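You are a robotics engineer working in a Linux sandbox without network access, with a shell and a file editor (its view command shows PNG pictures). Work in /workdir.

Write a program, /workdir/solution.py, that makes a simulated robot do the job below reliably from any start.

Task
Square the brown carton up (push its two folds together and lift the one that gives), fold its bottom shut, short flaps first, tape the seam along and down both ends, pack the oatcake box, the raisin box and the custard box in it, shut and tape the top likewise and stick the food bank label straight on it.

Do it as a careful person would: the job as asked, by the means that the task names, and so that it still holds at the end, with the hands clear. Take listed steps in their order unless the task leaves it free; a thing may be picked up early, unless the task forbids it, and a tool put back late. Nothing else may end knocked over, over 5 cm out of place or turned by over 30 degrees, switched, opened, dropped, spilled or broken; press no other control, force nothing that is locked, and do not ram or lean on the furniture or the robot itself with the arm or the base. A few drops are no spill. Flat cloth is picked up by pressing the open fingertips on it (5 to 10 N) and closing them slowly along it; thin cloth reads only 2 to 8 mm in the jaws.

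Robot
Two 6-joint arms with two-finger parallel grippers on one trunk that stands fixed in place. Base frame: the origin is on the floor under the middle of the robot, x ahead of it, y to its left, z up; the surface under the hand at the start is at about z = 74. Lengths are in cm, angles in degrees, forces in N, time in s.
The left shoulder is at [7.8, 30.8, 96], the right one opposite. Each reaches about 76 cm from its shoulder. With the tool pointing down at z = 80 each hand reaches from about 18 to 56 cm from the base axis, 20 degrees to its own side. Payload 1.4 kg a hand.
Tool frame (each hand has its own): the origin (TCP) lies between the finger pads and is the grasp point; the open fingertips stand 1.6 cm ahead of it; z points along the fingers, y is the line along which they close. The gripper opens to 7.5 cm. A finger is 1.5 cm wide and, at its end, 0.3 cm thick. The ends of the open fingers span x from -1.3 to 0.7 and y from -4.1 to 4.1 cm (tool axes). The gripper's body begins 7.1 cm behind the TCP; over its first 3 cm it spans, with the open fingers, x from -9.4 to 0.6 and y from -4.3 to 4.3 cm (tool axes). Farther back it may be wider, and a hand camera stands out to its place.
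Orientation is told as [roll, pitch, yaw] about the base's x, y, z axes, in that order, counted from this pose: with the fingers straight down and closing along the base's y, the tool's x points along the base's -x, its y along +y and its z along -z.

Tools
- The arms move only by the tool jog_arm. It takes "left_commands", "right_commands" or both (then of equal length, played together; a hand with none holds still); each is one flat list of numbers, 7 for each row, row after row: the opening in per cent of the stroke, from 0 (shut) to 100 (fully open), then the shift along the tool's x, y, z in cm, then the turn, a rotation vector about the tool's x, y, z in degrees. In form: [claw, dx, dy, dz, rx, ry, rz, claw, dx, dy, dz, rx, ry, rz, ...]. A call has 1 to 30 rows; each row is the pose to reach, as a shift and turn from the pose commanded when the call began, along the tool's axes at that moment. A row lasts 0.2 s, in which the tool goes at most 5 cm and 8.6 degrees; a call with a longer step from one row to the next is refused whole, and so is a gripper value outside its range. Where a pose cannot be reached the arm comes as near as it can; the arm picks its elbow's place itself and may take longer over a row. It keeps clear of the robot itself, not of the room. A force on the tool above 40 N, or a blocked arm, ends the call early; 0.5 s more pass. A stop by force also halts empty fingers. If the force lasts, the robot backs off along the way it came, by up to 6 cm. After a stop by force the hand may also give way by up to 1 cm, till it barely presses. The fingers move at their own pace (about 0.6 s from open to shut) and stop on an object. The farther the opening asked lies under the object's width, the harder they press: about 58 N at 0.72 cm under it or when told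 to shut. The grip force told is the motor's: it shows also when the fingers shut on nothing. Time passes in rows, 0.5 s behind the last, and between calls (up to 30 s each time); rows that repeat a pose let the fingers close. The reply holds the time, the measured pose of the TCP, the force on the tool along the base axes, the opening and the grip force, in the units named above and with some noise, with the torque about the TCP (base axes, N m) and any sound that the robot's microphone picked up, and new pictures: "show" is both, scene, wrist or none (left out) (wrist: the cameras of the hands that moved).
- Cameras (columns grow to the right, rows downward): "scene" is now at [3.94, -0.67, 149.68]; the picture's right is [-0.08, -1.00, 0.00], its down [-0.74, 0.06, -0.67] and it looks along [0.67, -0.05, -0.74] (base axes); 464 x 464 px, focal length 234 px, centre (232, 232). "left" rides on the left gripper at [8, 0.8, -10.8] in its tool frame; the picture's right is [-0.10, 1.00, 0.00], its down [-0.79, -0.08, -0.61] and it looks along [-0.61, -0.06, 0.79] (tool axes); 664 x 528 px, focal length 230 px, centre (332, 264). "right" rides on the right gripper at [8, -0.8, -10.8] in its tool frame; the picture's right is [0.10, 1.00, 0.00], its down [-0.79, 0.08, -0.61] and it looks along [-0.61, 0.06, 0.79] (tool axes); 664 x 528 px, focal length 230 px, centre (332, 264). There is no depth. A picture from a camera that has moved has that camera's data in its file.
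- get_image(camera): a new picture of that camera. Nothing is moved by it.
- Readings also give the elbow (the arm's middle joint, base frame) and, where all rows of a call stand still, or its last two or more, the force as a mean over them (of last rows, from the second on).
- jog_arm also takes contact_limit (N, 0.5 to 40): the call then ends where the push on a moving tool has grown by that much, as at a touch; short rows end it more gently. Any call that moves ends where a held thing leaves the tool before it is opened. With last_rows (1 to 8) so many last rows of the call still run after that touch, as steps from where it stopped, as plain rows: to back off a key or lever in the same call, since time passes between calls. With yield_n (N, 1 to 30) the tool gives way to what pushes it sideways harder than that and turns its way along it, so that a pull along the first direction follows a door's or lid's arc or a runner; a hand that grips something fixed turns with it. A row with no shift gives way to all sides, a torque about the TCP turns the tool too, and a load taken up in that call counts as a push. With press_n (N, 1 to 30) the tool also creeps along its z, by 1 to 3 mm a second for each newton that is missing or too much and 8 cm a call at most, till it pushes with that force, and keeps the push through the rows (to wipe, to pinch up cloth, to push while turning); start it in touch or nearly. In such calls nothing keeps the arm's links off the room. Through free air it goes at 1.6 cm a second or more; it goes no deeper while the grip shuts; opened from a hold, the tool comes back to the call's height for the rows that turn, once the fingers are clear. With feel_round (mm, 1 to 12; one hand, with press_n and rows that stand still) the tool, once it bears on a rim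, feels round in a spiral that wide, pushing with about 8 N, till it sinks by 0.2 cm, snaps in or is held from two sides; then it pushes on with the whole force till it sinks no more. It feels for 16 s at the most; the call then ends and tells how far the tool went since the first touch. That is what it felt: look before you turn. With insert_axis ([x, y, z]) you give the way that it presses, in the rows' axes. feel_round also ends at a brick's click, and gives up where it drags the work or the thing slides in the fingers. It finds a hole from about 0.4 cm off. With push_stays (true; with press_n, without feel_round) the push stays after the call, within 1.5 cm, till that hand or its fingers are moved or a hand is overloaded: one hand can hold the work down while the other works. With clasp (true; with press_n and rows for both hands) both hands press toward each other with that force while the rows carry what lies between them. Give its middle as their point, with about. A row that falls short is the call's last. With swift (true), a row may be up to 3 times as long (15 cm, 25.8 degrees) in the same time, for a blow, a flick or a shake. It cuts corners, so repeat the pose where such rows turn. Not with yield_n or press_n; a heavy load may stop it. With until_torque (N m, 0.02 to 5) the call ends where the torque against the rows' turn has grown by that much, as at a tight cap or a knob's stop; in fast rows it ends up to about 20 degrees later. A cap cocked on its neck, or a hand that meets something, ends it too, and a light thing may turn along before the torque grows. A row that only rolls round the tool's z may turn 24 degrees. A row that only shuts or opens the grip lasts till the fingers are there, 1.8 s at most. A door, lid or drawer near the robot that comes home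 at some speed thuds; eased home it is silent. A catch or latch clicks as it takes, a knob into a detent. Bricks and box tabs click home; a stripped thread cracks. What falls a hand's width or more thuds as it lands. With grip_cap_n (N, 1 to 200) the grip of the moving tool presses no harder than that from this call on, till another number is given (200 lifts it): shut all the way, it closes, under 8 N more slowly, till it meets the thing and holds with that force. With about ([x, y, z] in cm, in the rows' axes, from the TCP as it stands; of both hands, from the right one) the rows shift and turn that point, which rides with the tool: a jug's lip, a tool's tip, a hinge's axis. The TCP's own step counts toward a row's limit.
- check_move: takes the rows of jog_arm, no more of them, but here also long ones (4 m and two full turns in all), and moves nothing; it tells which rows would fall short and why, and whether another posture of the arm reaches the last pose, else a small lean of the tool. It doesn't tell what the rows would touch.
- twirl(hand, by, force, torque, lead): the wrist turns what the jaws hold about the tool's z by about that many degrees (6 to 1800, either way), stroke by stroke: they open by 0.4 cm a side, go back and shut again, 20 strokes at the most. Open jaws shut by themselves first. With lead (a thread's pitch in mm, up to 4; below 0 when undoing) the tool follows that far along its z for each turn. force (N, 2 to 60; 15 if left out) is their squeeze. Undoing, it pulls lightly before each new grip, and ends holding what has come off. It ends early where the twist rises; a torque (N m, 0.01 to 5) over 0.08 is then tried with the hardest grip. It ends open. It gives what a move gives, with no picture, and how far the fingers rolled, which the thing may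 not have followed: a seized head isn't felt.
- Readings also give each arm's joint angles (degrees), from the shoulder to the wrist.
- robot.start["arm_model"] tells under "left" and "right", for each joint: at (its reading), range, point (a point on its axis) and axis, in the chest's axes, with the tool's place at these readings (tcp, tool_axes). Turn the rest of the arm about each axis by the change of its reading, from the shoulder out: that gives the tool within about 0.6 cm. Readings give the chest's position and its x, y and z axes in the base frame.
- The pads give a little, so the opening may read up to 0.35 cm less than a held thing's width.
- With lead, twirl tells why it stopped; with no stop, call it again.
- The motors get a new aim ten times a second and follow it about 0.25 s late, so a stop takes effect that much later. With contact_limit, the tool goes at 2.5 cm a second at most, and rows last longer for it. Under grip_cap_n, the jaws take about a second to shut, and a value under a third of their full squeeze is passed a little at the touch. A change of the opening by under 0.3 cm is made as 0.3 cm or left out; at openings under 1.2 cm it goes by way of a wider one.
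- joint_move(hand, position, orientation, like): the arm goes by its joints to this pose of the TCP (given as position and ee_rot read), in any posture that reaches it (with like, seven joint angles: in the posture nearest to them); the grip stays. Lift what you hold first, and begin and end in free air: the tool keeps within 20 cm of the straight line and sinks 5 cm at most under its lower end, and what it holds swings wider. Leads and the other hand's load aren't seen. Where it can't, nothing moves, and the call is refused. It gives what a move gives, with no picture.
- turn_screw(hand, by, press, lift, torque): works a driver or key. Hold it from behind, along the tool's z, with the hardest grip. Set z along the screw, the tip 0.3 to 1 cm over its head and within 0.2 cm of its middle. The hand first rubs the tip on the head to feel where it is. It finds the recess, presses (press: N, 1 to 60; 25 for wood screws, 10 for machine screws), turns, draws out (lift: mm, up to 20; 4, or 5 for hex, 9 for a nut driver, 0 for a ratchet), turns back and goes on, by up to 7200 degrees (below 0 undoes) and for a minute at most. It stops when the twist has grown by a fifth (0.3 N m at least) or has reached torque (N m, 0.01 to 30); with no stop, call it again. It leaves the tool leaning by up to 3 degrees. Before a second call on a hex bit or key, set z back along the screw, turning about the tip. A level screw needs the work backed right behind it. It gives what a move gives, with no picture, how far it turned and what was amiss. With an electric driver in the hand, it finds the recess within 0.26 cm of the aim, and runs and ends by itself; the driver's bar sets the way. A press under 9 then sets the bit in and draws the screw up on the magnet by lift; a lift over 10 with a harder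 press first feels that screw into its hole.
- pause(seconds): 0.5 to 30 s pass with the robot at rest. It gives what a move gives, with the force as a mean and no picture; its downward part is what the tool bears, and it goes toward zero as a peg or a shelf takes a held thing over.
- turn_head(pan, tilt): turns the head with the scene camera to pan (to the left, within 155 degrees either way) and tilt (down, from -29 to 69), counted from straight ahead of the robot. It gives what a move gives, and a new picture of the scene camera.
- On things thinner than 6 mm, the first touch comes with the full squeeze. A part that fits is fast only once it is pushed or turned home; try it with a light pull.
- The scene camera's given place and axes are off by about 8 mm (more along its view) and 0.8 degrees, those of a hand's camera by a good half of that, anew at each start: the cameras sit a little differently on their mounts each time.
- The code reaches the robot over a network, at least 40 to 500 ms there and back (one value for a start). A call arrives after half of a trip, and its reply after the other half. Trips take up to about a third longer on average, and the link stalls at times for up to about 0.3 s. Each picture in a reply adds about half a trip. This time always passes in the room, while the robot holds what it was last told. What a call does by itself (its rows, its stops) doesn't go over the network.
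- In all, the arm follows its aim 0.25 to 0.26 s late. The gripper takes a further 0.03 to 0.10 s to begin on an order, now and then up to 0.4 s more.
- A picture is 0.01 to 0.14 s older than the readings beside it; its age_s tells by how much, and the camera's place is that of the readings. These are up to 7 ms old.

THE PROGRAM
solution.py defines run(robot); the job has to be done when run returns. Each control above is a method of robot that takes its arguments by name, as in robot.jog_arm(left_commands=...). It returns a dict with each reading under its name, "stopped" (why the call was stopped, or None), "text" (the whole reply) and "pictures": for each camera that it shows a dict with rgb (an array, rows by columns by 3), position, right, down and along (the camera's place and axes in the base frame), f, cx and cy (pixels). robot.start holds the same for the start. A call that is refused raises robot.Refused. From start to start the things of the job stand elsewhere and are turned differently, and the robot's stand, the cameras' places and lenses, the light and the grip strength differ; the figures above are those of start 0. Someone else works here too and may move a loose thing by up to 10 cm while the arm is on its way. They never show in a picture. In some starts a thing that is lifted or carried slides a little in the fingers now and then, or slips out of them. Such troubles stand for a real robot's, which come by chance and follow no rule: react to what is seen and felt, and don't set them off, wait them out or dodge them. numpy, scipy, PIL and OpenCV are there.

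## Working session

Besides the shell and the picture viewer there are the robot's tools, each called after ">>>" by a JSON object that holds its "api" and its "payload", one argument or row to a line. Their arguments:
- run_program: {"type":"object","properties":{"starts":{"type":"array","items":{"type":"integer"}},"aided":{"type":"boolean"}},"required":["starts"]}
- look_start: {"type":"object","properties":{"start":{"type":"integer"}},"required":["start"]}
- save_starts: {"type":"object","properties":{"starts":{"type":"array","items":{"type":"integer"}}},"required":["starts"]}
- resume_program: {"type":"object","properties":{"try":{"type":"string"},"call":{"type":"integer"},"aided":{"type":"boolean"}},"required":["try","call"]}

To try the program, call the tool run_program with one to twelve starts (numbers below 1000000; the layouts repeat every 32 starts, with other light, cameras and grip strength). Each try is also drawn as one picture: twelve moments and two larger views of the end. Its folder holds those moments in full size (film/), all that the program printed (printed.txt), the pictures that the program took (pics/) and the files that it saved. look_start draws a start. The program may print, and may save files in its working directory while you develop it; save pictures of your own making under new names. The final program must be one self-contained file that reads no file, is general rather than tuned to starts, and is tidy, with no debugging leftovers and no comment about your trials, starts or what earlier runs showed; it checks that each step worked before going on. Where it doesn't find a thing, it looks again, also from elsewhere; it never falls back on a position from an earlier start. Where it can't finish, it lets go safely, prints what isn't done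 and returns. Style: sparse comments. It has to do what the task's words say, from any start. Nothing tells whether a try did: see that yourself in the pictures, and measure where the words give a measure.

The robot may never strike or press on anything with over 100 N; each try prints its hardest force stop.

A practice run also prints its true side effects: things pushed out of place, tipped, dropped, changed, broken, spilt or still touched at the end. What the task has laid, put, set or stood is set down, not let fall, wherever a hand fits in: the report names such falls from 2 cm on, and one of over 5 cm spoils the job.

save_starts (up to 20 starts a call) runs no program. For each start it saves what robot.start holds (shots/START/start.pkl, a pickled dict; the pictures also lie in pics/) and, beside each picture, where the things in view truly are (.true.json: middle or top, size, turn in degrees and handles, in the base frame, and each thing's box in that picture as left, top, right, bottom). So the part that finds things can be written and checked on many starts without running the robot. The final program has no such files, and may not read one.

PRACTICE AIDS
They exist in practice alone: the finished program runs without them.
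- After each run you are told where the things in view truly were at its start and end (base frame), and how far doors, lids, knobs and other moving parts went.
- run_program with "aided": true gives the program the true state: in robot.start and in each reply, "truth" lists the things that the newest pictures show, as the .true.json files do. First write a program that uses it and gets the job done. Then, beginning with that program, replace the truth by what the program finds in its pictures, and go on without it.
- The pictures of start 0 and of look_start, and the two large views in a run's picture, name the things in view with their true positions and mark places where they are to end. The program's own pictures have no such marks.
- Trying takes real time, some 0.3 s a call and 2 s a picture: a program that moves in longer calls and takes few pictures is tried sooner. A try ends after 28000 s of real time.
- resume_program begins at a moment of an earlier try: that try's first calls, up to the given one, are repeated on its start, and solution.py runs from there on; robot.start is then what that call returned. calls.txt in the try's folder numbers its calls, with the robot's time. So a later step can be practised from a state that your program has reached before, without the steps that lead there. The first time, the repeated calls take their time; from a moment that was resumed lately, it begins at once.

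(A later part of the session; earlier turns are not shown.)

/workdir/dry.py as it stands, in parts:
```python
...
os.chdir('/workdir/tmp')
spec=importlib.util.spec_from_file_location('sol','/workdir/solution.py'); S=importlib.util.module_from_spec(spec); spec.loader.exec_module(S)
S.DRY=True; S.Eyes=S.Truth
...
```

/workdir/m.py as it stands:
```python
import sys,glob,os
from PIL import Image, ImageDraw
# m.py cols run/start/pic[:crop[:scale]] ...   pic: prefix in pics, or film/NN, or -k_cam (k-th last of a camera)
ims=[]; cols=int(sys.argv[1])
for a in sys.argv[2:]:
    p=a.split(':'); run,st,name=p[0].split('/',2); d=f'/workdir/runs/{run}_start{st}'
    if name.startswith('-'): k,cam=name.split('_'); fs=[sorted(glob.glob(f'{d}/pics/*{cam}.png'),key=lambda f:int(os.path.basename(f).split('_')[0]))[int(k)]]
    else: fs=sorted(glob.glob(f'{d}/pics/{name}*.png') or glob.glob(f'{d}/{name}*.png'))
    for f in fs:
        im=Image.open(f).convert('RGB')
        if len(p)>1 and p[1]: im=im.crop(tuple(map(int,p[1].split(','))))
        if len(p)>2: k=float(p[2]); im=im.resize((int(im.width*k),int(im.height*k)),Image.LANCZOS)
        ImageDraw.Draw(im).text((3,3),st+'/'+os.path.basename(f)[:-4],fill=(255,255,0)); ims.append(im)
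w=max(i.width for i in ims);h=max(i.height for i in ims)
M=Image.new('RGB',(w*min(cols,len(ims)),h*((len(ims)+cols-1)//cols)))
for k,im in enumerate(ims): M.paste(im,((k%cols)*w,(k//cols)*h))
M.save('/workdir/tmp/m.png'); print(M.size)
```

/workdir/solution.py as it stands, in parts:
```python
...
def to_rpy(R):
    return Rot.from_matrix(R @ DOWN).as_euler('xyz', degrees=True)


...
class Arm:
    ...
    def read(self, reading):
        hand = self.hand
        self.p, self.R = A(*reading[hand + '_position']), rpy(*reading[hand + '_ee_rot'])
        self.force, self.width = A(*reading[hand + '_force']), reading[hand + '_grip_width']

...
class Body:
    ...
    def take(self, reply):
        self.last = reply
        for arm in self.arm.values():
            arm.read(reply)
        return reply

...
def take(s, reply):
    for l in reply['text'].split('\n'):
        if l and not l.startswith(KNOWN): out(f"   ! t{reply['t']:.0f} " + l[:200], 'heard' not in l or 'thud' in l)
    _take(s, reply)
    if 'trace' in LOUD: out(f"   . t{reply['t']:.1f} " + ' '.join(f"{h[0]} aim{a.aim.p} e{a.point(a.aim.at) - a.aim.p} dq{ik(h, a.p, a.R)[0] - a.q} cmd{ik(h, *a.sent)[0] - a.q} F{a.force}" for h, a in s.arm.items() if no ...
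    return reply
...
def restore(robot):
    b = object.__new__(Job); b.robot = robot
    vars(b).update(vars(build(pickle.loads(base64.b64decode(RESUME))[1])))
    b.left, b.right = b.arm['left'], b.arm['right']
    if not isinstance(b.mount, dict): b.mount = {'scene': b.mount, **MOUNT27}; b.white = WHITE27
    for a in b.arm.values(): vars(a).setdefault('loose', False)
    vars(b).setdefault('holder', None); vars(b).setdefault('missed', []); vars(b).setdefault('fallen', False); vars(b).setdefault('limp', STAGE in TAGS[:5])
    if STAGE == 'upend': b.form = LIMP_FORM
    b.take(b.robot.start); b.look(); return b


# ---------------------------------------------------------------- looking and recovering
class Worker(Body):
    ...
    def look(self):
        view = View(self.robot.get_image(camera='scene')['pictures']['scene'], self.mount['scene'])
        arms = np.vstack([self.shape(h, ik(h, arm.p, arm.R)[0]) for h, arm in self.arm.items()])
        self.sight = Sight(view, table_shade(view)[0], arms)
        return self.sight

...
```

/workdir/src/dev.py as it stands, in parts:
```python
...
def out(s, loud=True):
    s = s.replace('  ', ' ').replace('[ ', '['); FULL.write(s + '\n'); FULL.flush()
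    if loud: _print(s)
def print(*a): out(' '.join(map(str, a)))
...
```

>>> {"api": "run_program", "payload": {
  "starts": [1046,1053,1026,1049],
  "aided": true
}}

```text
start 1046: the program ran to its end; ended at 890 s after 460 calls; force stops 0; side effects: none; picture: runs/159_start1046/film.png
truly, at the start (base frame, cm): brown carton middle [47.8, -13.4, 74.2], turned -80.0 degrees; oatcake box middle [30.9, 8.1, 76.0], turned -90.0 degrees; brown carton inside top [43.4, -14.2, 81.8], turned -80.0 degrees; raisin box middle [39.5, 11.1, 75.8], turned -74.0 degrees; custard box middle [50.5, 16.2, 76.1], turned 100.0 degrees; food bank label middle [60.3, 7.9, 81.5], turned -98.0 degrees; brown carton front bottom flap middle [39.1, -14.9, 74.2], turned to 0.0 degrees (shut 90.0, open 0.0); brown carton left bottom flap middle [38.9, -11.4, 74.8], turned to 0.0 degrees (shut 90.0, open 0.0); brown carton back bottom flap middle [41.7, -29.7, 75.1], turned to 0.0 degrees (shut 90.0, open 0.0); brown carton left wall middle [47.2, -9.9, 74.8], turned to 2.0 degrees (shut 90.0, open 0.0); brown carton back wall middle [50.4, -28.2, 75.1], turned to 178.0 degrees (shut 90.0, open 0.0); brown carton left top flap middle [55.6, -8.5, 74.8], turned to 0.0 degrees (shut 90.0, open 0.0); brown carton front top flap middle [56.6, -11.9, 74.2], turned to 0.0 degrees (shut 90.0, open 0.0); brown carton back top flap middle [59.2, -26.6, 75.1], turned to 0.0 degrees (shut 90.0, open 0.0); red tape gun middle [48.8, -49.7, 76.9], turned 3.0 degrees; label feeder middle [62.9, 7.6, 77.7], turned -98.0 degrees
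truly, at the end (base frame, cm): brown carton middle [47.1, -1.0, 86.6], turned 92.0 degrees; brown carton inside top [39.4, -1.3, 91.1], turned 92.0 degrees; food bank label middle [61.5, 8.0, 81.5], turned -100.0 degrees; red tape gun middle [46.1, -55.3, 76.9], turned 40.0 degrees
truly, parts that move: brown carton front bottom flap turns from 90 (shut) to 0 (open) degrees: 0 at the start, -2.9 to 90.5 on the way, 90.4 at the end; brown carton left bottom flap turns from 90 (shut) to 0 (open) degrees: 0 at the start, 0 to 157.6 on the way, 93.4 at the end; brown carton back bottom flap turns from 90 (shut) to 0 (open) degrees: 0 at the start, -4.6 to 90.6 on the way, 90.6 at the end; brown carton left wall turns from 90 (shut) to 0 (open) degrees: 2 at the start, 2 to 135 on the way, 88.5 at the end; brown carton back wall turns from 90 (shut) to 0 (open) degrees: 178 at the start, 45 to 178 on the way, 91.5 at the end; brown carton left top flap turns from 90 (shut) to 0 (open) degrees: 0 at the start, 0 to 35.2 on the way, 18 at the end; brown carton front top flap turns from 90 (shut) to 0 (open) degrees: 0 at the start, -2 to 2.3 on the way, 0.1 at the end; brown carton back top flap turns from 90 (shut) to 0 (open) degrees: 0 at the start, -26.7 to 0 on the way, -11.4 at the end
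[pin t145] 0.50 0.09 Le[-0.3 0.2 -0.4] Re[-0. -0.1 1.4] lw=2
[pin t152] 0.69 0.10 Le[-0.4 0.5 -0.4] Re[-0. -0.1 1.4] lw=2
[pin t159] 0.66 0.12 Le[-0.3 0.4 -0.4] Re[-0. -0.  1.4] lw=2
  ! t518 heard: thud
  ! t518 stopped in row 18 (right hand): the held thing left the tool; the commanded pose is now the measured one
tape_end: an arm was stopped on its way
  ! t579 stopped in row 4 (right hand): the held thing left the tool; the commanded pose is now the measured one
tape_end: an arm was stopped
[taped t716] 1.00 5.60 
[taped t886] 1.00 5.60 lw=88
END tape2 885.9

start 1053: the program ran to its end; ended at 788 s after 375 calls; force stops 0; side effects: none; picture: runs/159_start1053/film.png
truly, at the start (base frame, cm): oatcake box middle [30.9, 18.7, 76.0], turned 97.0 degrees; brown carton inside top [40.5, -1.6, 81.8], turned -99.0 degrees; raisin box middle [41.6, 17.9, 75.8], turned -70.0 degrees; custard box middle [52.7, 25.6, 76.1], turned 123.0 degrees; food bank label middle [66.4, 20.7, 81.5], turned -111.0 degrees; brown carton back bottom flap middle [33.7, -15.7, 75.1], turned to 0.0 degrees (shut 90.0, open 0.0); brown carton front bottom flap middle [36.2, -0.9, 74.2], turned to 0.0 degrees (shut 90.0, open 0.0); brown carton left bottom flap middle [37.1, 2.5, 74.8], turned to 0.0 degrees (shut 90.0, open 0.0); brown carton back wall middle [42.5, -17.2, 75.1], turned to 178.0 degrees (shut 90.0, open 0.0); brown carton left wall middle [45.5, 1.1, 74.8], turned to 2.0 degrees (shut 90.0, open 0.0); brown carton back top flap middle [51.2, -18.6, 75.1], turned to 0.0 degrees (shut 90.0, open 0.0); brown carton front top flap middle [53.7, -3.8, 74.2], turned to 0.0 degrees (shut 90.0, open 0.0); brown carton left top flap middle [53.9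, -0.3, 74.8], turned to 0.0 degrees (shut 90.0, open 0.0); red tape gun middle [45.9, -41.5, 76.9], turned 28.0 degrees; label feeder middle [68.8, 19.7, 77.7], turned -111.0 degrees
truly, at the end (base frame, cm): brown carton middle [47.2, -1.3, 86.6], turned 91.0 degrees; brown carton inside top [39.6, -1.4, 91.1], turned 91.0 degrees; brown carton right bottom flap middle [39.2, 6.3, 90.8], turned to 98.6 degrees (shut 90.0, open 0.0); red tape gun middle [42.4, -46.5, 76.9], turned 40.0 degrees; brown carton right wall middle [39.3, 10.1, 86.6], turned to 87.4 degrees (shut 90.0, open 0.0); brown carton back bottom flap middle [35.7, -0.9, 91.7], turned to 90.5 degrees (shut 90.0, open 0.0); brown carton front bottom flap middle [43.4, -1.4, 91.7], turned to 90.4 degrees (shut 90.0, open 0.0); brown carton back wall middle [31.9, -1.0, 86.6], turned to 92.6 degrees (shut 90.0, open 0.0); brown carton right top flap middle [39.3, 10.1, 78.2], turned to -0.0 degrees (shut 90.0, open 0.0); brown carton back top flap middle [31.9, -1.0, 77.8], turned to -0.4 degrees (shut 90.0, open 0.0); brown carton front top flap middle [47.1, -1.3, 77.8], turned to 1.8 degrees (shut 90.0, open 0.0); brown carton left top flap middle [39.8, -12.3, 78.2], turned to 0.0 degrees (shut 90.0, open 0.0)
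truly, parts that move: brown carton back bottom flap turns from 90 (shut) to 0 (open) degrees: 0 at the start, -8.9 to 90.6 on the way, 90.5 at the end; brown carton front bottom flap turns from 90 (shut) to 0 (open) degrees: 0 at the start, -2.2 to 90.4 on the way, 90.4 at the end; brown carton left bottom flap turns from 90 (shut) to 0 (open) degrees: 0 at the start, 0 to 157.9 on the way, 95 at the end; brown carton back wall turns from 90 (shut) to 0 (open) degrees: 178 at the start, 45 to 178 on the way, 92.6 at the end; brown carton left wall turns from 90 (shut) to 0 (open) degrees: 2 at the start, 2 to 135 on the way, 87.4 at the end; brown carton back top flap turns from 90 (shut) to 0 (open) degrees: 0 at the start, -7.8 to 6.5 on the way, -0.4 at the end; brown carton front top flap turns from 90 (shut) to 0 (open) degrees: 0 at the start, -1 to 14.4 on the way, 1.8 at the end; brown carton left top flap turns from 90 (shut) to 0 (open) degrees: 0 at the start, 0 to 0 on the way, 0 at the end
clear_table: the oatcake box has moved
[pin t142] 0.42 0.27 Le[-0.3 0.2 -0.1] Re[-0.1 0.  0.5] lw=2
stand_up: the carton has moved
[taped t563] 1.00 6.00 rbf=99
  ! t697 heard: thud
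  ! t697 stopped in row 5 (right hand): the held thing left the tool; the commanded pose is now the measured one
tape_end: an arm was stopped
tape_end: the tape gun has moved
tape_end: the tape gun has moved
TROUBLE tape2 the tape gun has moved 783.8
END tape2 783.8

start 1026: the program ran to its end; ended at 536 s after 300 calls; force stops 0; side effects: none; picture: runs/159_start1026/film.png
truly, at the start (base frame, cm): brown carton middle [37.0, -12.5, 74.2], turned -90.0 degrees; oatcake box middle [26.3, 6.2, 76.0], turned -99.0 degrees; brown carton inside top [32.5, -12.5, 81.8], turned -90.0 degrees; raisin box middle [37.3, 6.3, 75.8], turned 72.0 degrees; custard box middle [48.2, 11.4, 76.1], turned -106.0 degrees; food bank label middle [59.0, 0.0, 81.5], turned -90.0 degrees; brown carton front bottom flap middle [28.1, -12.5, 74.2], turned to 0.0 degrees (shut 90.0, open 0.0); brown carton left bottom flap middle [28.5, -9.0, 74.8], turned to 0.0 degrees (shut 90.0, open 0.0); brown carton left wall middle [37.0, -9.0, 74.8], turned to 2.0 degrees (shut 90.0, open 0.0); brown carton back bottom flap middle [28.1, -27.5, 75.1], turned to 0.0 degrees (shut 90.0, open 0.0); brown carton back wall middle [37.0, -27.5, 75.1], turned to 178.0 degrees (shut 90.0, open 0.0); brown carton left top flap middle [45.5, -9.0, 74.8], turned to 0.0 degrees (shut 90.0, open 0.0); brown carton front top flap middle [45.9, -12.5, 74.2], turned to 0.0 degrees (shut 90.0, open 0.0); brown carton back top flap middle [45.9, -27.5, 75.1], turned to 0.0 degrees (shut 90.0, open 0.0); label feeder middle [61.6, 0.0, 77.7], turned -90.0 degrees; red tape gun middle [43.4, -49.6, 76.9], turned 10.0 degrees
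truly, at the end (base frame, cm): brown carton middle [31.4, 2.3, 86.6], turned -96.0 degrees; brown carton inside top [39.0, 1.4, 91.1], turned -96.0 degrees; food bank label middle [61.3, 0.0, 81.5], turned -89.0 degrees; red tape gun middle [39.7, -47.1, 76.9], turned -178.0 degrees; brown carton right wall middle [37.7, -10.0, 86.6], turned to 87.5 degrees (shut 90.0, open 0.0); carton leaflet middle [77.9, -35.0, 87.3], turned -90.0 degrees; brown carton right top flap middle [37.7, -10.0, 78.2], turned to 0.0 degrees (shut 90.0, open 0.0); brown carton left wall middle [40.3, 12.2, 86.6], turned to 87.5 degrees (shut 90.0, open 0.0); brown carton back wall middle [46.6, -0.1, 86.6], turned to 92.5 degrees (shut 90.0, open 0.0); brown carton back bottom flap middle [42.8, 0.3, 91.8], turned to 89.3 degrees (shut 90.0, open 0.0)
truly, parts that move: brown carton front bottom flap turns from 90 (shut) to 0 (open) degrees: 0 at the start, -2.9 to 90.5 on the way, 90.5 at the end; brown carton left bottom flap turns from 90 (shut) to 0 (open) degrees: 0 at the start, 0 to 163 on the way, 96.4 at the end; brown carton left wall turns from 90 (shut) to 0 (open) degrees: 2 at the start, 2 to 135 on the way, 87.5 at the end; brown carton back bottom flap turns from 90 (shut) to 0 (open) degrees: 0 at the start, -4.2 to 90.4 on the way, 89.3 at the end; brown carton back wall turns from 90 (shut) to 0 (open) degrees: 178 at the start, 45 to 178 on the way, 92.5 at the end; brown carton left top flap turns from 90 (shut) to 0 (open) degrees: 0 at the start, 0 to 0 on the way, 0 at the end; brown carton front top flap turns from 90 (shut) to 0 (open) degrees: 0 at the start, -0.8 to 8.7 on the way, 1.5 at the end; brown carton back top flap turns from 90 (shut) to 0 (open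) degrees: 0 at the start, -1.1 to 9.8 on the way, -1.1 at the end
[pin t149] 0.52 0.30 Le[-0.5 0.2 -0.2] Re[-0.1 0.1 0.9] lw=2
  ! t373 stopped in row 5 (right hand): the held thing left the tool; the commanded pose is now the measured one
tape_end: an arm was stopped
  ! t476 heard: thud
  ! t476 stopped in row 19 (right hand): the held thing left the tool; the commanded pose is now the measured one
tape_end: an arm was stopped on its way
  ! t531 stopped in row 6 (right hand): the held thing left the tool; the commanded pose is now the measured one
tape_end: an arm was stopped on its way
TROUBLE tape1 an arm was stopped on its way 533.1
END tape1 533.1

start 1049: the program ran to its end; ended at 757 s after 402 calls; force stops 0; side effects: none; picture: runs/159_start1049/film.png
truly, at the start (base frame, cm): brown carton middle [34.1, -6.2, 74.2], turned -88.0 degrees; oatcake box middle [24.9, 30.9, 76.0], turned -91.0 degrees; brown carton inside top [29.7, -6.4, 81.8], turned -88.0 degrees; raisin box middle [32.0, 16.7, 75.8], turned 126.0 degrees; custard box middle [48.7, 24.4, 76.1], turned -117.0 degrees; food bank label middle [57.3, 0.2, 81.5], turned -92.0 degrees; brown carton back wall middle [34.6, -21.2, 75.1], turned to 178.0 degrees (shut 90.0, open 0.0); brown carton front bottom flap middle [25.3, -6.5, 74.2], turned to 0.0 degrees (shut 90.0, open 0.0); brown carton left wall middle [34.0, -2.7, 74.8], turned to 2.0 degrees (shut 90.0, open 0.0); brown carton back bottom flap middle [25.7, -21.5, 75.1], turned to 0.0 degrees (shut 90.0, open 0.0); brown carton left bottom flap middle [25.5, -3.0, 74.8], turned to 0.0 degrees (shut 90.0, open 0.0); brown carton front top flap middle [43.0, -6.0, 74.2], turned to 0.0 degrees (shut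 90.0, open 0.0); brown carton back top flap middle [43.5, -20.9, 75.1], turned to 0.0 degrees (shut 90.0, open 0.0); brown carton left top flap middle [42.5, -2.5, 74.8], turned to 0.0 degrees (shut 90.0, open 0.0); red tape gun middle [41.3, -41.1, 76.9], turned 25.0 degrees; label feeder middle [59.9, 0.1, 77.7], turned -92.0 degrees
truly, at the end (base frame, cm): brown carton middle [45.8, -1.4, 86.6], turned 90.0 degrees; brown carton inside top [38.2, -1.4, 91.1], turned 90.0 degrees; food bank label middle [60.9, 0.1, 81.5], turned -92.0 degrees; red tape gun middle [37.3, -47.7, 76.9], turned 54.0 degrees; brown carton right wall middle [38.2, 10.1, 86.6], turned to 87.4 degrees (shut 90.0, open 0.0)
truly, parts that move: brown carton back wall turns from 90 (shut) to 0 (open) degrees: 178 at the start, 45 to 178 on the way, 92.6 at the end; brown carton front bottom flap turns from 90 (shut) to 0 (open) degrees: 0 at the start, -2.1 to 90.6 on the way, 90.4 at the end; brown carton left wall turns from 90 (shut) to 0 (open) degrees: 2 at the start, 2 to 135 on the way, 87.4 at the end; brown carton back bottom flap turns from 90 (shut) to 0 (open) degrees: 0 at the start, -6.2 to 90.5 on the way, 90.5 at the end; brown carton left bottom flap turns from 90 (shut) to 0 (open) degrees: 0 at the start, 0 to 163.5 on the way, 98.3 at the end; brown carton front top flap turns from 90 (shut) to 0 (open) degrees: 0 at the start, -1.6 to 10.6 on the way, -1.2 at the end; brown carton back top flap turns from 90 (shut) to 0 (open) degrees: 0 at the start, -0.9 to 10.9 on the way, 1.4 at the end; brown carton left top flap turns from 90 (shut) to 0 (open) degrees: 0 at the start, 0 to 0 on the way, 0 at the end
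[pin t174] 0.52 0.28 Le[-0.4 0.2 -0.1] Re[-0.1 -0.  0.5] lw=2
[taped t505] 1.00 5.80 lw=88
  ! t620 stopped in row 4 (right hand): the held thing left the tool; the commanded pose is now the measured one
tape_end: an arm was stopped
[taped t753] 1.00 6.00 lbf=98 lw=87
END tape2 752.8
```

```bash
cd /workdir && ls runs/159_start1046/pics | grep left.png | tr '\n' ' '; python3 m.py 4 158/1046/329_left:180,60,500,330:1.5 158/1046/508_left:180,60,500,330:1.5 158/1046/566_left:180,60,500,330:1.5 158/1046/650_left:180,60,500,330:1.5 158/1046/319_right:100,0,580,405:1 158/1046/495_right:100,0,580,405:1 158/1046/553_right:100,0,580,405:1 158/1046/640_right:100,0,580,405:1; sed -n '/^30[0-9] /,/^350 /p' runs/158_start1046/calls.txt | awk '{printf "%s:%s:%s ", $1,$2,substr($4,1,3)}'; sed -n '/^\[gunup t6/,/^\[taped/p' runs/159_start1046/full.txt | cut -c1-210 | head -30
```

```text
000_left.png 009_left.png 025_left.png 045_left.png 281_left.png 374_left.png 460_left.png (1920, 810)
300:588.7:jog 301:590.4:jog 302:591.8:jog 303:593.1:jog 304:594.5:jog 305:595.9:jog 306:597.3:jog 307:598.5:jog 308:600.8:jog 309:602.0:jog 310:602.9:jog 311:604.7:jog 312:605.6:jog 313:606.8:jog 314:608.1:jog 315:609.1:jog 316:613.5:jog 317:617.5:jog 318:624.3:jog 319:625.5:jog 320:627.9:jog 321:628.9:jog 322:631.7:jog 323:633.6:jog 324:636.6:jog 325:643.4:jog 326:644.9:jog 327:645.2:get 328:650.4:jog 329:650.6:get 330:651.5:get 331:652.2:get 332:657.7:jog 333:657.9:get 334:659.0:jog 335:662.1:jog 336:665.9:jog 337:667.0:jog 338:667.3:get 339:668.4:jog 340:669.4:jog 341:670.7:jog 342:672.9:jog 343:674.6:jog 344:681.6:jog 345:683.6:jog 346:685.9:jog 347:686.8:jog 348:687.8:jog 349:688.7:jog 350:689.0:get [gunup t640] red[46.1, -54.6, 83.6] y40 t1 [41.9 -61.3 83.9] Le[-0.9 0.8 -0.5] Re[0.2 -0.1 -0.2]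 btf=-13 ftf=2 lbf=95 ltf=18 lw=88 rbf=97
[roller t651] [-1.1 0.3 -0.1] true [34. -17.9  4.2] 88 walls [[40.1, 10.0]] [38.8 -1.1] Le[-0.9 0.8 -0.5] Re[0.1 -0.2 -0.1] btf=-13 ftf=2 lbf=95 ltf=18 lw=88 rbf=97
[roll t656] -13.20 -6.50 0 0 [-0.6 -13.2 -6.8] true [35.6 -15.3 -6.8] 89 walls [[40.1, 10.0], [37.4, -12.2]] [38.8 -1.1] Le[-0.9 0.8 -0.5] Re[-0.1 0. -0.3] ftf=2 lbf=95 ltf=18 lw=88 rbf=97
[roll t658] -12.40 -6.50 0 0 [-0.5 -12.3 -6.7] true [35.7 -14.4 -6.7] 89 walls [[40.1, 10.0], [37.4, -12.2]] [38.8 -1.1] Le[-0.9 0.8 -0.5] Re[-0.  0.1 -0.2] ftf=2 lbf=95 ltf=18 lw=88 rbf=97
[roll t659] -11.60 -6.50 0 0 [-0.4 -11.4 -6.6] true [36.1 -13.3 -6.4] 89 walls [[40.1, 10.0], [37.4, -12.2]] [38.8 -1.1] Le[-0.9 0.8 -0.5] Re[0.1 0.2 -0.1] ftf=2 lbf=95 ltf=18 lw=88 rbf=97
[roll t660] -10.80 -6.50 0 0 [-0.5 -11.3 -6.7] true [35.9 -13.5 -6.6] 89 walls [[40.1, 10.0], [37.4, -12.2]] [38.8 -1.1] Le[-0.9 0.8 -0.5] Re[-0.1 -0.5 -0.2] ftf=2 lbf=95 ltf=18 lw=88 rbf=97
[roll t662] -10.00 -6.50 0 0 [-0.6 -11.2 -6.9] true [35.9 -13.4 -6.7] 89 walls [[40.1, 10.0], [37.4, -12.2]] [38.8 -1.1] Le[-0.9 0.8 -0.5] Re[-0.2 -1.2 -0.4] ftf=2 lbf=95 ltf=18 lw=88 rbf=97
[roll t663] -9.20 -6.50 0 0 [-0.9 -11.2 -7.1] true [35.5 -13.4 -7. ] 89 walls [[40.1, 10.0], [37.4, -12.2]] [38.8 -1.1] Le[-0.9 0.8 -0.5] Re[-0.5 -1.9 -0.6] ftf=2 lbf=95 ltf=18 lw=88 rbf=97
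[roll t664] -11.20 -6.50 6.50 0 [-0.9 -10.4 -6.7] true [35.6 -13.2 -6.8] 88 walls [[40.1, 10.0], [37.4, -12.2]] [38.8 -1.1] Le[-1.  0.6 -0.4] Re[-0.3 0.9 -0.2] ftf=2 lbf=95 ltf=18 lw=88 rbf=97
[roll t666] -10.40 -6.50 6.50 0 [-0.9 -10.3 -6.8] true [35.6 -13.4 -6.8] 89 walls [[40.1, 10.0], [37.4, -12.2]] [38.8 -1.1] Le[-1.  0.6 -0.4] Re[-0.4 0.1 -0.3] ftf=2 lbf=95 ltf=18 lw=88 rbf=97
  ! t668 heard: rip
[roll t668] -10.40 -1 6.50 0 [-0.9 -10.3 -1.5] true [35.6 -13.4 -1.5] 89 walls [[40.1, 10.0]] [38.8 -1.1] Le[-1.  0.6 -0.4] Re[-0.4 0.1 -0.5] btf=-13 ftf=2 lbf=95 ltf=18 lw=88 rbf=97
[roll t669] -11.20 -0.20 2.50 0 [-0.3 -10.8 -0.1] true [36. -13.3 -0.1] 89 walls [[40.1, 10.0]] [38.8 -1.1] Le[-1.  0.7 -0.4] Re[0.3 0.3 0.1] btf=-13 ftf=2 lbf=95 ltf=18 lw=88 rbf=97
[roll t670] -11.20 0.40 2.50 0 [0.1 -10.  1.1] true [36.8 -12.6  1. ] 90 walls [[40.0, 10.0]] [38.8 -1.1] Le[-1.  0.7 -0.4] Re[0.8 1.1 0.7] btf=-13 ftf=2 lbf=95 ltf=18 lw=88 rbf=97
[roll t671] -11.20 1.00 2.50 0 [0.1 -8.1 2. ] true [37. -10.3  1.9] 90 walls [[40.0, 10.0]] [38.8 -1.1] Le[-1.  0.7 -0.4] Re[0.9 3. 1. ] btf=-13 ftf=2 lbf=95 ltf=18 lw=88 rbf=97
[roll t673] -8.40 2.10 0 0 [-0.5 -7.7 2.4] true [36.5 -9.8 2.5] 90 walls [[40.0, 10.0]] [38.8 -1.1] Le[-0.9 0.8 -0.5] Re[0.3 0.6 0.3] btf=-13 ftf=2 lbf=95 ltf=18 lw=88 rbf=97
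  ! t675 heard: rip
[roll t675] -8.40 1.30 0 -2 [-0.9 -8.5 1.3] true [35.9 -10.7  1.4] 89 walls [[40.0, 10.0]] [38.8 -1.1] Le[-0.9 0.8 -0.5] Re[-0.1 -0.1 -0. ] btf=-13 ftf=2 lbf=95 ltf=18 lw=88 rbf=97
[roll t676] -8.60 1.30 0 -7.50 [-0.9 -8.8 1.1] true [36. -10.6  1.4] 89 walls [[40.0, 10.0]] [38.8 -1.1] Le[-1.  0.7 -0.5] Re[-0.1 -0.2 -0.2] btf=-14 ftf=2 lbf=95 ltf=18 lw=88 rbf=97
[roll t677] -8.80 1.00 0 -7.50 [-0.8 -8.8 1.1] true [35.8 -10.6  1.3] 89 walls [[40.0, 10.0]] [38.8 -1.1] Le[-1.  0.7 -0.5] Re[-0.1 0.  0.1] btf=-14 ftf=2 lbf=95 ltf=18 lw=88 rbf=97
  ! t682 heard: rip, rip
[roll t682] 3.20 1.30 0.90 -7.50 [-1.2 2.9 1. ] true [37.3 0.8 1.4] 90 walls [[40.0, 10.0]] [38.7 -1.1] Le[-1.  0.7 -0.5] Re[-0.2 -0.3 -0.3] btf=-14 ftf=2 lbf=95 ltf=18 lw=88 rbf=97
  ! t686 heard: snap
[gundown t693] red[45.7, -55.0, 84.4] y40 t1 [41.4 -61.7 84.6] 2.16 Le[-1.  0.7 -0.5] Re[-0.3 -0.5 0.5] btf=-14 ftf=2 lbf=95 ltf=18 lw=88 rbf=97
[survey t716] fee[63.1 7.7]-10 cus[27.5 43.2]89 rai[37. 44.5]88 oat[32.1 32.4]-1 gun[39.8 -62.3]40 
[carton t716] [38.8 -1.2] -7.50 h18.0 a-8 fit1.00 
[taped t716] 1.00 5.60 
```

View /workdir/tmp/m.png

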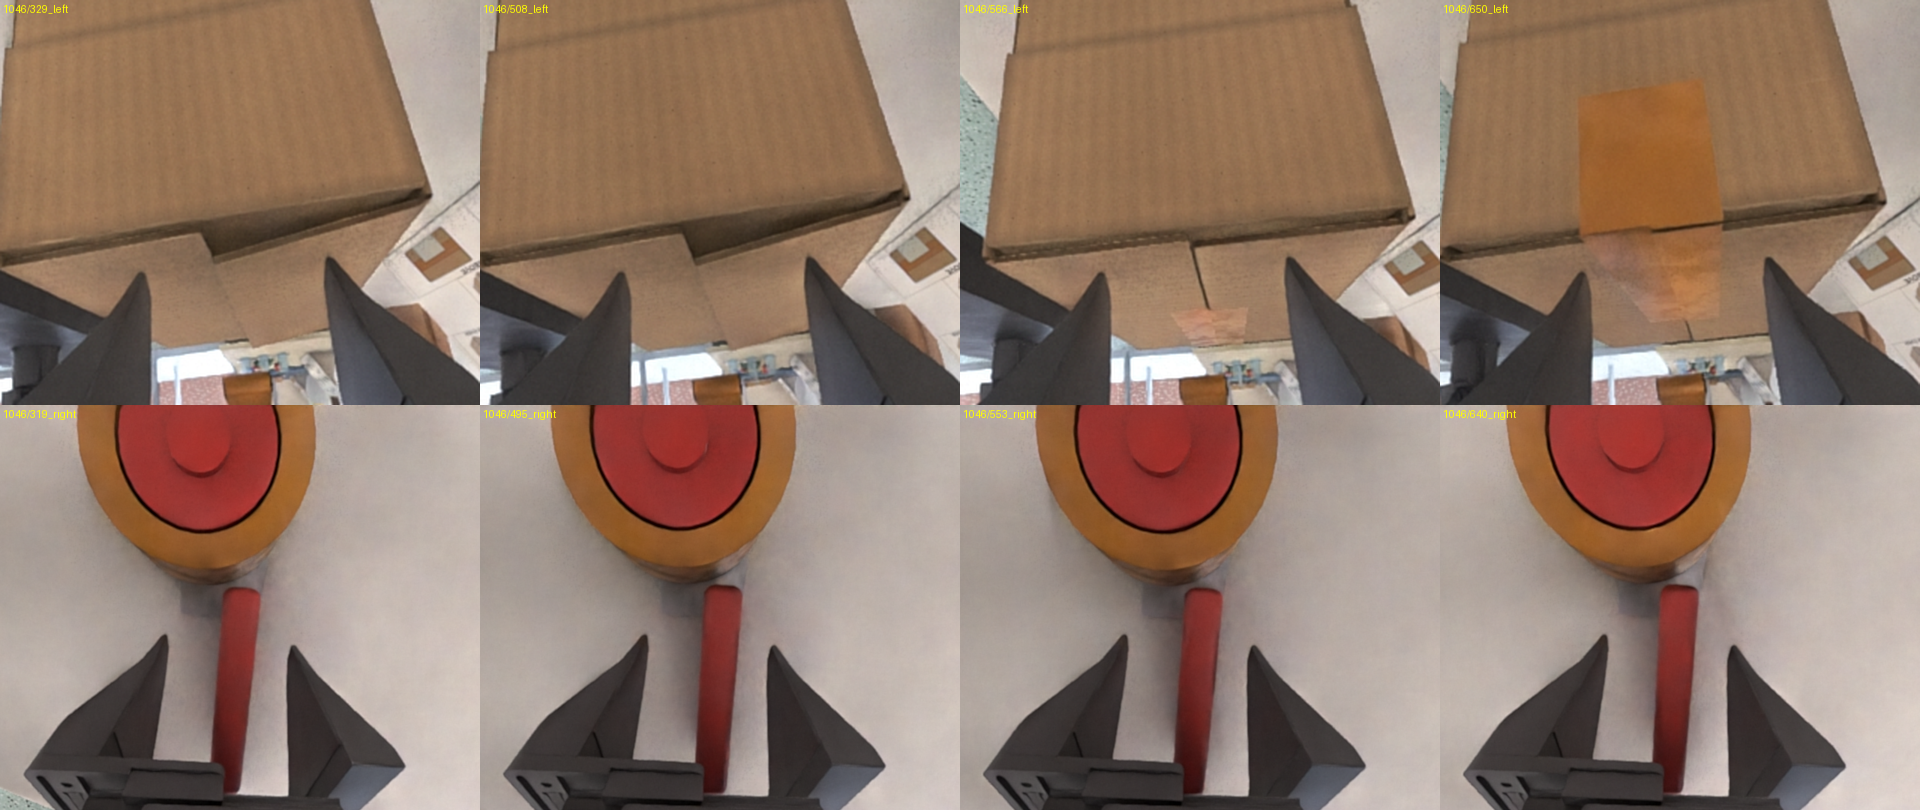

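```bash
cd /workdir && cat mk.py && python3 mk.py 159_start1046@long1 until=tape1 tries=1 loud=roll,roller,taped,held && python3 - <<'E'
s=open('/workdir/solution.py').read()
s=s.replace("b.take(b.robot.start); b.look(); return b","""b.take(b.robot.start)
    for arm in b.arm.values(): b.take(b.robot.joint_move(hand=arm.hand, position=arm.sent[0].tolist(), orientation=to_rpy(arm.sent[1]).tolist(), like=np.insert(arm.q, 2, 0).tolist())); arm.grip = 100
    b.look(); return b""")
open('/workdir/solution.py','w').write(s)
E
```

```text
import sys,glob,os,pickle,base64,subprocess
# mk.py [RUN@tag] [until=tag] [loud=a,b] [files...]
os.chdir('/workdir'); extra="RESUME = None\n"; opt=dict(until='',loud='',tries='2'); files=[]
for a in sys.argv[1:]:
    if '@' in a:
        run,tag=a.split('@'); d=[r for r in sorted(glob.glob('runs/*')) if os.path.basename(r).startswith(run)][0]
        raw=open(f'{d}/ck_{tag}.pkl','rb').read(); t=pickle.loads(raw)[0]
        calls=[l.split() for l in open(d+'/calls.txt') if l[0].isdigit()]
        n=min(calls,key=lambda c:abs(float(c[1])-t)); print('resume',os.path.basename(d),'call',n,t)
        extra=f"RESUME = {base64.b64encode(raw).decode()!r}\nSTAGE = {tag!r}\n"
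    elif '=' in a: k,v=a.split('='); opt[k]=v
    else: files.append(a)
open('solution.py','w').write(''.join(open(f'src/{f}.py').read() for f in ['kin','bot','poses','eyes','dev','job','main']+files)+extra+f"TRIES = {opt['tries']}\nUNTIL = {opt['until']!r}\nLOUD = {tuple(opt['loud'].split(','))!r}\n")
subprocess.run(['python3','-m','py_compile','solution.py']); subprocess.run(['date'])
import re
src=open('solution.py').read()
print('undefined:',{n for n in re.findall(r'self\.(\w+)',src) if not re.search(rf'def {n}\b|self\.{n}\b[^=\n(]*= ',src)})
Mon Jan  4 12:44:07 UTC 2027
resume 159_start1046 call ['219', '422.0', 's', 'jog_arm'] 422.0
undefined: set()
```

>>> {"api": "resume_program", "payload": {
  "try": "158_start1046",
  "call": 331,
  "aided": true
}}

```text
start 1046: the program ran to its end; ended at 764 s after 59 calls; force stops 0; side effects: none; picture: runs/160_start1046/film.png
truly, at the start (base frame, cm): brown carton middle [47.8, -13.4, 74.2], turned -80.0 degrees; oatcake box middle [30.9, 8.1, 76.0], turned -90.0 degrees; brown carton inside top [43.4, -14.2, 81.8], turned -80.0 degrees; raisin box middle [39.5, 11.1, 75.8], turned -74.0 degrees; custard box middle [50.5, 16.2, 76.1], turned 100.0 degrees; food bank label middle [60.3, 7.9, 81.5], turned -98.0 degrees; brown carton front bottom flap middle [39.1, -14.9, 74.2], turned to 0.0 degrees (shut 90.0, open 0.0); brown carton left bottom flap middle [38.9, -11.4, 74.8], turned to 0.0 degrees (shut 90.0, open 0.0); brown carton back bottom flap middle [41.7, -29.7, 75.1], turned to 0.0 degrees (shut 90.0, open 0.0); brown carton left wall middle [47.2, -9.9, 74.8], turned to 2.0 degrees (shut 90.0, open 0.0); brown carton back wall middle [50.4, -28.2, 75.1], turned to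 178.0 degrees (shut 90.0, open 0.0); brown carton left top flap middle [55.6, -8.5, 74.8], turned to 0.0 degrees (shut 90.0, open 0.0); brown carton front top flap middle [56.6, -11.9, 74.2], turned to 0.0 degrees (shut 90.0, open 0.0); brown carton back top flap middle [59.2, -26.6, 75.1], turned to 0.0 degrees (shut 90.0, open 0.0); red tape gun middle [48.8, -49.7, 76.9], turned 3.0 degrees; label feeder middle [62.9, 7.6, 77.7], turned -98.0 degrees
truly, at the end (base frame, cm): brown carton middle [31.4, -0.7, 86.6], turned -89.0 degrees; food bank label middle [61.7, 7.8, 81.5], turned -99.0 degrees; red tape gun middle [49.0, -50.7, 76.9], turned 24.0 degrees
truly, parts that move: brown carton front bottom flap turns from 90 (shut) to 0 (open) degrees: 0 at the start, -2.7 to 90.5 on the way, 53.3 at the end; brown carton left bottom flap turns from 90 (shut) to 0 (open) degrees: 0 at the start, -0.8 to 157.9 on the way, 93.6 at the end; brown carton back bottom flap turns from 90 (shut) to 0 (open) degrees: 0 at the start, -6.6 to 90.6 on the way, 53.4 at the end; brown carton left wall turns from 90 (shut) to 0 (open) degrees: 2 at the start, 2 to 135 on the way, 87.4 at the end; brown carton back wall turns from 90 (shut) to 0 (open) degrees: 178 at the start, 45 to 178 on the way, 92.6 at the end; brown carton left top flap turns from 90 (shut) to 0 (open) degrees: 0 at the start, 0 to 1.1 on the way, 0.9 at the end; brown carton front top flap turns from 90 (shut) to 0 (open) degrees: 0 at the start, -0.2 to 5 on the way, 0.8 at the end; brown carton back top flap turns from 90 (shut) to 0 (open) degrees: 0 at the start, -2 to 3.2 on the way, 0.6 at the end
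87 rbf=96
[roll t700] -12.40 -6.50 0 0 [-0.2 -12.3 -6.5] true [35.6 -13.8 -6. ] 88 walls [[38.8, 10.1]] [39. -1.1] Le[0.3 0.2 -0.3] Re[-0.  0.1 -0. ] bbf=83 lbf=94 lw=87 rbf=96
[roll t702] -11.60 -6.50 0 0 [-0. -11.8 -6.4] true [35.7 -13.4 -5.9] 89 walls [[38.8, 10.1]] [39. -1.1] Le[0.3 0.2 -0.3] Re[0.2 -0.2 0.1] bbf=83 lbf=94 lw=87 rbf=96
[roll t703] -10.80 -6.50 0 0 [-0.2 -11.7 -6.7] true [35.6 -13.4 -6.1] 89 walls [[38.8, 10.1]] [39. -1.1] Le[0.3 0.2 -0.3] Re[0. -0.9 -0.2] bbf=83 lbf=94 lw=87 rbf=96
[roll t704] -10.00 -6.50 0 0 [-0.2 -11.7 -6.9] true [35.6 -13.4 -6.3] 89 walls [[38.8, 10.1]] [39. -1.1] Le[0.3 0.2 -0.3] Re[-0.1 -1.7 -0.4] bbf=83 lbf=94 lw=87 rbf=96
[roll t706] -11.70 -6.50 6.50 0 [-0.4 -10.7 -6.4] true [35.6 -13.3 -6.2] 88 walls [[38.8, 10.1]] [39. -1.1] Le[0.2 -0.1 -0.3] Re[-0.2 1.  0.1] bbf=83 lbf=94 lw=87 rbf=96
[roll t707] -10.70 -6.50 6.50 0 [-0.4 -10.5 -6.6] true [35.5 -13.4 -6.2] 89 walls [[38.8, 10.1]] [39. -1.1] Le[0.2 -0.1 -0.3] Re[-0.2 0.2 -0.1] bbf=83 lbf=94 lw=87 rbf=96
[roll t710] -10.70 -1 6.50 0 [-0.6 -10.5 -1.4] true [35.4 -13.5 -1. ] 88 walls [[38.8, 10.2]] [39. -1.1] Le[0.2 -0.1 -0.3] Re[-0.4 0.2 -0.4] bbf=83 lbf=94 lw=87 rbf=96
[roll t711] -11.70 -0.20 2.50 0 [0.4 -10.1  0.8] true [36.3 -12.1  1.1] 90 walls [[38.8, 10.1]] [39. -1.1] Le[0.3 0. -0.3] Re[0.6 1.7 1. ] bbf=83 lbf=94 lw=87 rbf=96
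[roll t712] -11.70 0.40 2.50 0 [0.6 -8.5 1.6] true [36.5 -10.5  1.9] 90 walls [[38.8, 10.1]] [39. -1.1] Le[0.3 0. -0.3] Re[0.7 3.2 1.2] bbf=83 lbf=94 lw=87 rbf=96
[roll t713] -8.90 2.10 0 0 [0.6 -8.3 2.4] true [36.4 -10.1  2.8] 90 walls [[38.8, 10.1]] [39. -1.1] Le[0.3 0.1 -0.3] Re[0.4 0.7 0.3] bbf=83 lbf=94 lw=88 rbf=96
[roll t715] -8.90 1.30 0 -2 [-0.3 -9.5 0.9] true [35.4 -11.2  1.5] 88 walls [[38.8, 10.1]] [39. -1.1] Le[0.3 0.1 -0.3] Re[-0.5 -0.6 -0.4] bbf=83 lbf=94 lw=88 rbf=96
[roll t717] -9.10 1.30 0 -7.50 [-0.6 -9.7 0.7] true [35.3 -11.3  1.5] 88 walls [[38.8, 10.1]] [39. -1.1] Le[0.3 0.1 -0.3] Re[-0.7 -0.6 -0.5] bbf=83 lbf=94 lw=88 rbf=96
[roll t718] -9.30 0.60 0 -7.50 [-0.5 -9.7 0.8] true [35.1 -11.3  1.5] 88 walls [[38.8, 10.1]] [39. -1.1] Le[0.3 0.1 -0.3] Re[-0.5 -0.4 0.1] bbf=83 lbf=94 lw=88 rbf=96
[roll t722] 2.70 1.00 0.90 -7.50 [-0.2 1.9 0.6] true [36.1 0.1 1.4] 89 walls [[38.8, 10.1]] [39. -1.1] Le[0.3 0.1 -0.3] Re[-0.6 -0.8 -0.4] bbf=83 lbf=94 lw=88 rbf=96
[taped t759] 0.00 0.00 
tape_end: the tape does not cover the seam and the end
TROUBLE tape1 the tape does not cover the seam and the end 759.4
END tape1 759.4
```

```bash
cd /workdir && python3 - <<'E'
import glob,re,collections
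for f in sorted(glob.glob('runs/1[45]*_start*/full.txt')+glob.glob('runs/160*/full.txt')):
    L=open(f).read().split('\n'); out=[]; cur=None
    for i,l in enumerate(L):
        if l.startswith('[roller'): cur=[]; out.append(cur)
        if cur is None: continue
        if 'heard' in l and ('rip' in l or 'snap' in l):
            n=L[i+1].split()
            cur.append(('r'*l.count('rip')+'s'*l.count('snap'))+(f"@{n[3]}" if n and n[0]=='[roll' and float(n[3])<-0.5 else ''))
        if l.startswith('[taped'): cur.append('='+l.split()[3][:3])
    if out: print(f.split('/')[1].replace('_start','/'),' | '.join(' '.join(c) for c in out))
E
```

```text
142/12 r@-1 r r s =6.0 | r@-1 r r rrs s =6.0 | rr@-1 r r rrr s =6.0 | r@-1 r rrr s | r@-1 r r rr s =5.8 | r@-5.60 rrs@-1 r rr s =5.4 | r@-5.60 rs@-1 r r rrr s =5.4
142/16 r@-1 r rrr s =6.0 | r@-1 r rr s =6.0 | r@-5.60 rrs@-1 r rrr s =6.4 | r@-5.60 rrs@-1 r rrr s =6.4
142/18 r@-1 r rrr s =6.0 | r@-1 r rr s =5.8
142/19 r@-1 r rrr s =6.0 | r@-1 r rrr s =6.0 | r@-5.60 rrs@-1 r rrr s =5.8 | r@-5.60 rrs@-1 r r rr s =5.8
142/23 r@-1 s =6.0 | r@-1 s =6.2 | r@-1 s =6.0 | r@-1 s
142/24 r@-1 r rrr s =6.0 | r@-1 r s =6.0 | r@-1 r r s =6.0 | r@-1 r rr s =6.0 | r@-5.60 rrs@-1 r rr s =6.4 | r@-5.60 rrs@-1 r rrr s =6.4
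142/27 r@-1 r rrr s =5.6 | r@-1 r rr s =5.8 | r@-5.60 rrs@-1 r rrr s =5.4 | r@-5.60 rrs@-1 r rrr s =5.4
142/28 r@-1 r rrr s =6.0 | r@-1 r r rrr s =5.8 | r@-5.60 rrs@-1 r r rrr s =6.0 | r@-5.60 rs@-1 r r rrr s =6.2
142/3 r@-1 r rrr s =6.0 | r@-1 r r rr s =5.8 | r@-5.60 rrs@-1 r rrr s =5.8 | r@-5.60 rs@-1 r r rr s =6.0
142/5 r@-1 r rrr s =6.0 | r@-1 r rrr s =5.6 | r@-5.60 rs@-1 r r r s =5.6 | r@-5.60 rs@-1 r r r rrr s =5.6 | r@-5.60 rs@-1 r r rrr s =6.2
142/6 r@-1 r rrr s =6.0 | r@-1 r rr s =6.0 | r@-5.60 rrs@-1 r rrr s =6.4 | r@-5.60 rrs@-1 r rrr s =6.2
144/18 r@-1 r rrr s =6.0 | r@-1 r rrr s =6.0 | r@-5.60 rrs@-1 r rrr s =5.8 | r@-5.60 rrs@-1 r rrr s =6.0
144/23 r@-1 r rrr s | r@-1 r rr s =6.0 | r@-1 r rrr s =6.0 | r@-5.60 rs@-1 rs rrr s =2.2 | r@-5.60 rrs@-1 r rrr s =6.2 | r@-5.60 rrs@-1 r rrr s =6.0
144/24 r@-1 r rr s =6.0 | r@-1 r rr s =6.0 | r@-5.60 rrs@-1 r rrr s =6.4 | r@-5.60 r@-5.60 rs@-1 r r rr s =6.4
144/31 r@-1 r rrr s =5.8 | r@-1 r rrr s =5.6 | r@-5.60 rrs@-1 r rr s =6.4 | r@-5.60 rrs@-1 r rr s =6.2
144/33 rr@-1 r rrr s =5.6 | rr@-1 r rrr s =5.6 | r@-5.60 rs@-1 r r rrr s =5.4 | r@-5.60 rs@-1 r r rrr s =5.2
144/39 r@-1 r rrr s =5.0 | r@-1 r rrr s =5.0 | r@-5.60 rrs@-1 r rr s =4.8 | r@-5.60 rs@-1 r rrr s =4.8
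144/43 r@-1 r rr rs =5.8 | r@-1 r rr s =5.8 | r@-5.60 rrs@-1 r rrr rs =6.2 | r@-5.60 rrs@-1 r rr rs =6.2
144/47 r@-1 r rrr s =5.8 | r@-1 r rrr s =5.8 | r@-5.60 rs@-1 r r rr s =6.6 | r@-5.60 rrs@-1 r rrr s =6.6
144/5 r@-1 r rrr rs =5.8 | r@-1 r r r rrr s =5.8 | r@-5.60 rrs@-1 r rrr s =5.8 | r@-5.60 rs@-1 r r rrr rs =6.2
144/54 r@-1 r rrr s =5.4 | r@-1 r rrr s =5.6 | r@-5.60 rs@-1 r rrr s =7.0 | r@-5.60 rs@-1 r rr s =7.0
144/61 r@-1 r rrr s =6.0 | r@-1 r rrr s =6.2 | r@-5.60 rs@-1 r r rrr s =6.0 | r@-5.60 rrs@-1 r rr rs =6.0
147/64 r@-1 r rr rs =5.6 | r@-1 r r rr s =5.6 | r@-5.60 rs@-1 r r rrr s =5.4 | r@-5.60 rs@-1 r r rrr s =5.2
147/66 r@-1 r rrr s =6.0 | r@-1 r rrr s =5.8 | r@-5.60 rrs@-1 r rrr s =5.6 | r@-5.60 rrs@-1 r rrr s =5.6
147/68 r@-1 r rrr s =5.8 | r@-1 r r rrr s =5.8 | r@-5.60 rrs@-1 r rr s =6.2 | r@-5.60 rs@-1 r r rrr s =6.4
147/72 r@-1 r rrr s =6.0 | r@-1 r rr s =5.8 | r@-5.60 rs@-1 r rrr s =6.0 | r@-5.60 rrs@-1 r rrr s =6.0
147/73 r@-1 r rrr s =5.6 | r@-1 r rr s =5.8 | r@-5.60 rrs@-1 r rrr s =5.8 | r@-5.60 rrs@-1 r rrr s =5.6
147/74 r@-1 r rrr s =6.0 | r@-1 r r rr s =5.8 | r@-5.60 rrs@-1 r rrr s | r@-5.60 rs@-1 r rrr s =6.4 | r@-5.60 rrs@-1 r rrr s =6.2
147/77 r@-1 r rrr s =5.6 | r@-1 r r r rrr s =5.6 | r@-5.60 rs@-1 r r rrr s =5.4 | r@-5.60 rrs@-1 r rrr s =5.4
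147/78 r@-1 r rrr s =5.6 | r@-1 r rrr s =5.8 | r@-5.60 rrs@-1 r rrr s =5.4 | r@-5.60 rrs@-1 r rrr s =5.4
147/84 r@-1 r rrr s =6.0 | rr@-1 r rrr s | r@-1 r rrr s =6.0 | r@-5.60 rrs@-1 r rrr s =6.0 | r@-5.60 rrs@-1 r rrr s =6.0
147/90 r@-1 r rrr s =5.8 | r@-1 r rrr s =6.0 | =2.6 | r@-5.60 s =2.6 | r@-5.60 r@-5.60 r@-1 s =2.4
147/94 r@-1 r rrr s =6.0 | r@-1 r rr rs =6.0 | r@-5.60 rrs@-1 r rrr s =6.6 | r@-5.60 rrs@-1 r rr s =6.6
154/113 r@-1 r rrr s =6.0 | r@-1 r rr s =6.0 | r@-5.60 rrs@-1 r rrr s =6.6 | r@-5.60 rs@-1 r r rr s =6.6
154/65 r@-1 r rrr s =5.6 | r@-1 r rrr s =5.8 | r@-5.60 rrs@-1 r r rr s =5.6 | r@-5.60 rrs@-1 r rrr s =5.6
154/67 r@-1 r rr s =6.0 | rr@-1 r r rrr s =6.0 | r@-5.60 rs@-1 r r rrr s =6.0 | r@-5.60 rrs@-1 r rr rs =6.0
154/70 r@-1 rrr s =6.0 | r@-1 r rrr s =5.8 | r@-5.60 rrs@-1 r rrr s =6.4 | r@-5.60 rrs@-1 r rr s =6.4
154/71 r@-1 r rrr s =5.0 | r@-1 r r rrr s =5.0 | r@-5.60 rrs@-1 r rrr s =4.6 | r@-5.60 rs@-1 r r rrr s =4.8
154/75 r@-1 r rr s =5.8 | r@-1 r rrr s =6.0 | r@-5.60 rrs@-1 r rrr s =6.2 | r@-5.60 rrs@-1 r rrr s =6.2
154/76 r@-1 r rr s =6.0 | r@-1 r rrr s =6.0 | r@-5.60 rrs@-1 r rr s =5.8 | r@-5.60 rrs@-1 r rr s =5.6
154/79 r@-1 r rrr s =5.8 | r@-1 r rrr s =5.8 | r@-5.60 rs@-1 r rr s =6.6 |  | r@-5.60 rs@-1 r rrr s =6.4
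154/80 r@-1 r rr s =6.0 | r@-1 r rrr s =6.0 | r@-5.60 rrs@-1 r rrr s =6.6 | r@-5.60 rrs@-1 r rrr s =6.6
154/83 r@-1 r rrr s =6.0 | r@-1 r rrr s =6.0 | r@-5.60 rs@-1 r rrr s =6.0 | r@-5.60 rs@-1 r rrr s =6.0
154/85 r@-1 r rr s =6.0 | r@-1 r rrr s | r@-1 r rrr s | r@-1 r rr s =5.8 | r@-5.60 rrs@-1 r rr s =6.2 | r@-5.60 rrs@-1 r rr s =6.2
154/90 r@-1 r rrr s =6.0 | r@-1 r rrr s =6.0 | r@-5.60 rrs@-1 r r rrr s =6.8 | r@-5.60 rrs@-1 r rrr s =6.8
159/1026 rr s
159/1046 r@-1 r rr s | r@-1 r rr s =5.6 | r@-1 r rrr s =5.6
159/1049 r@-1 r rr s =5.8 | rr@-1 r rrr s =6.0
159/1053 r@-1 r rr rr s =6.0 | 
160/1046 =0.0
```

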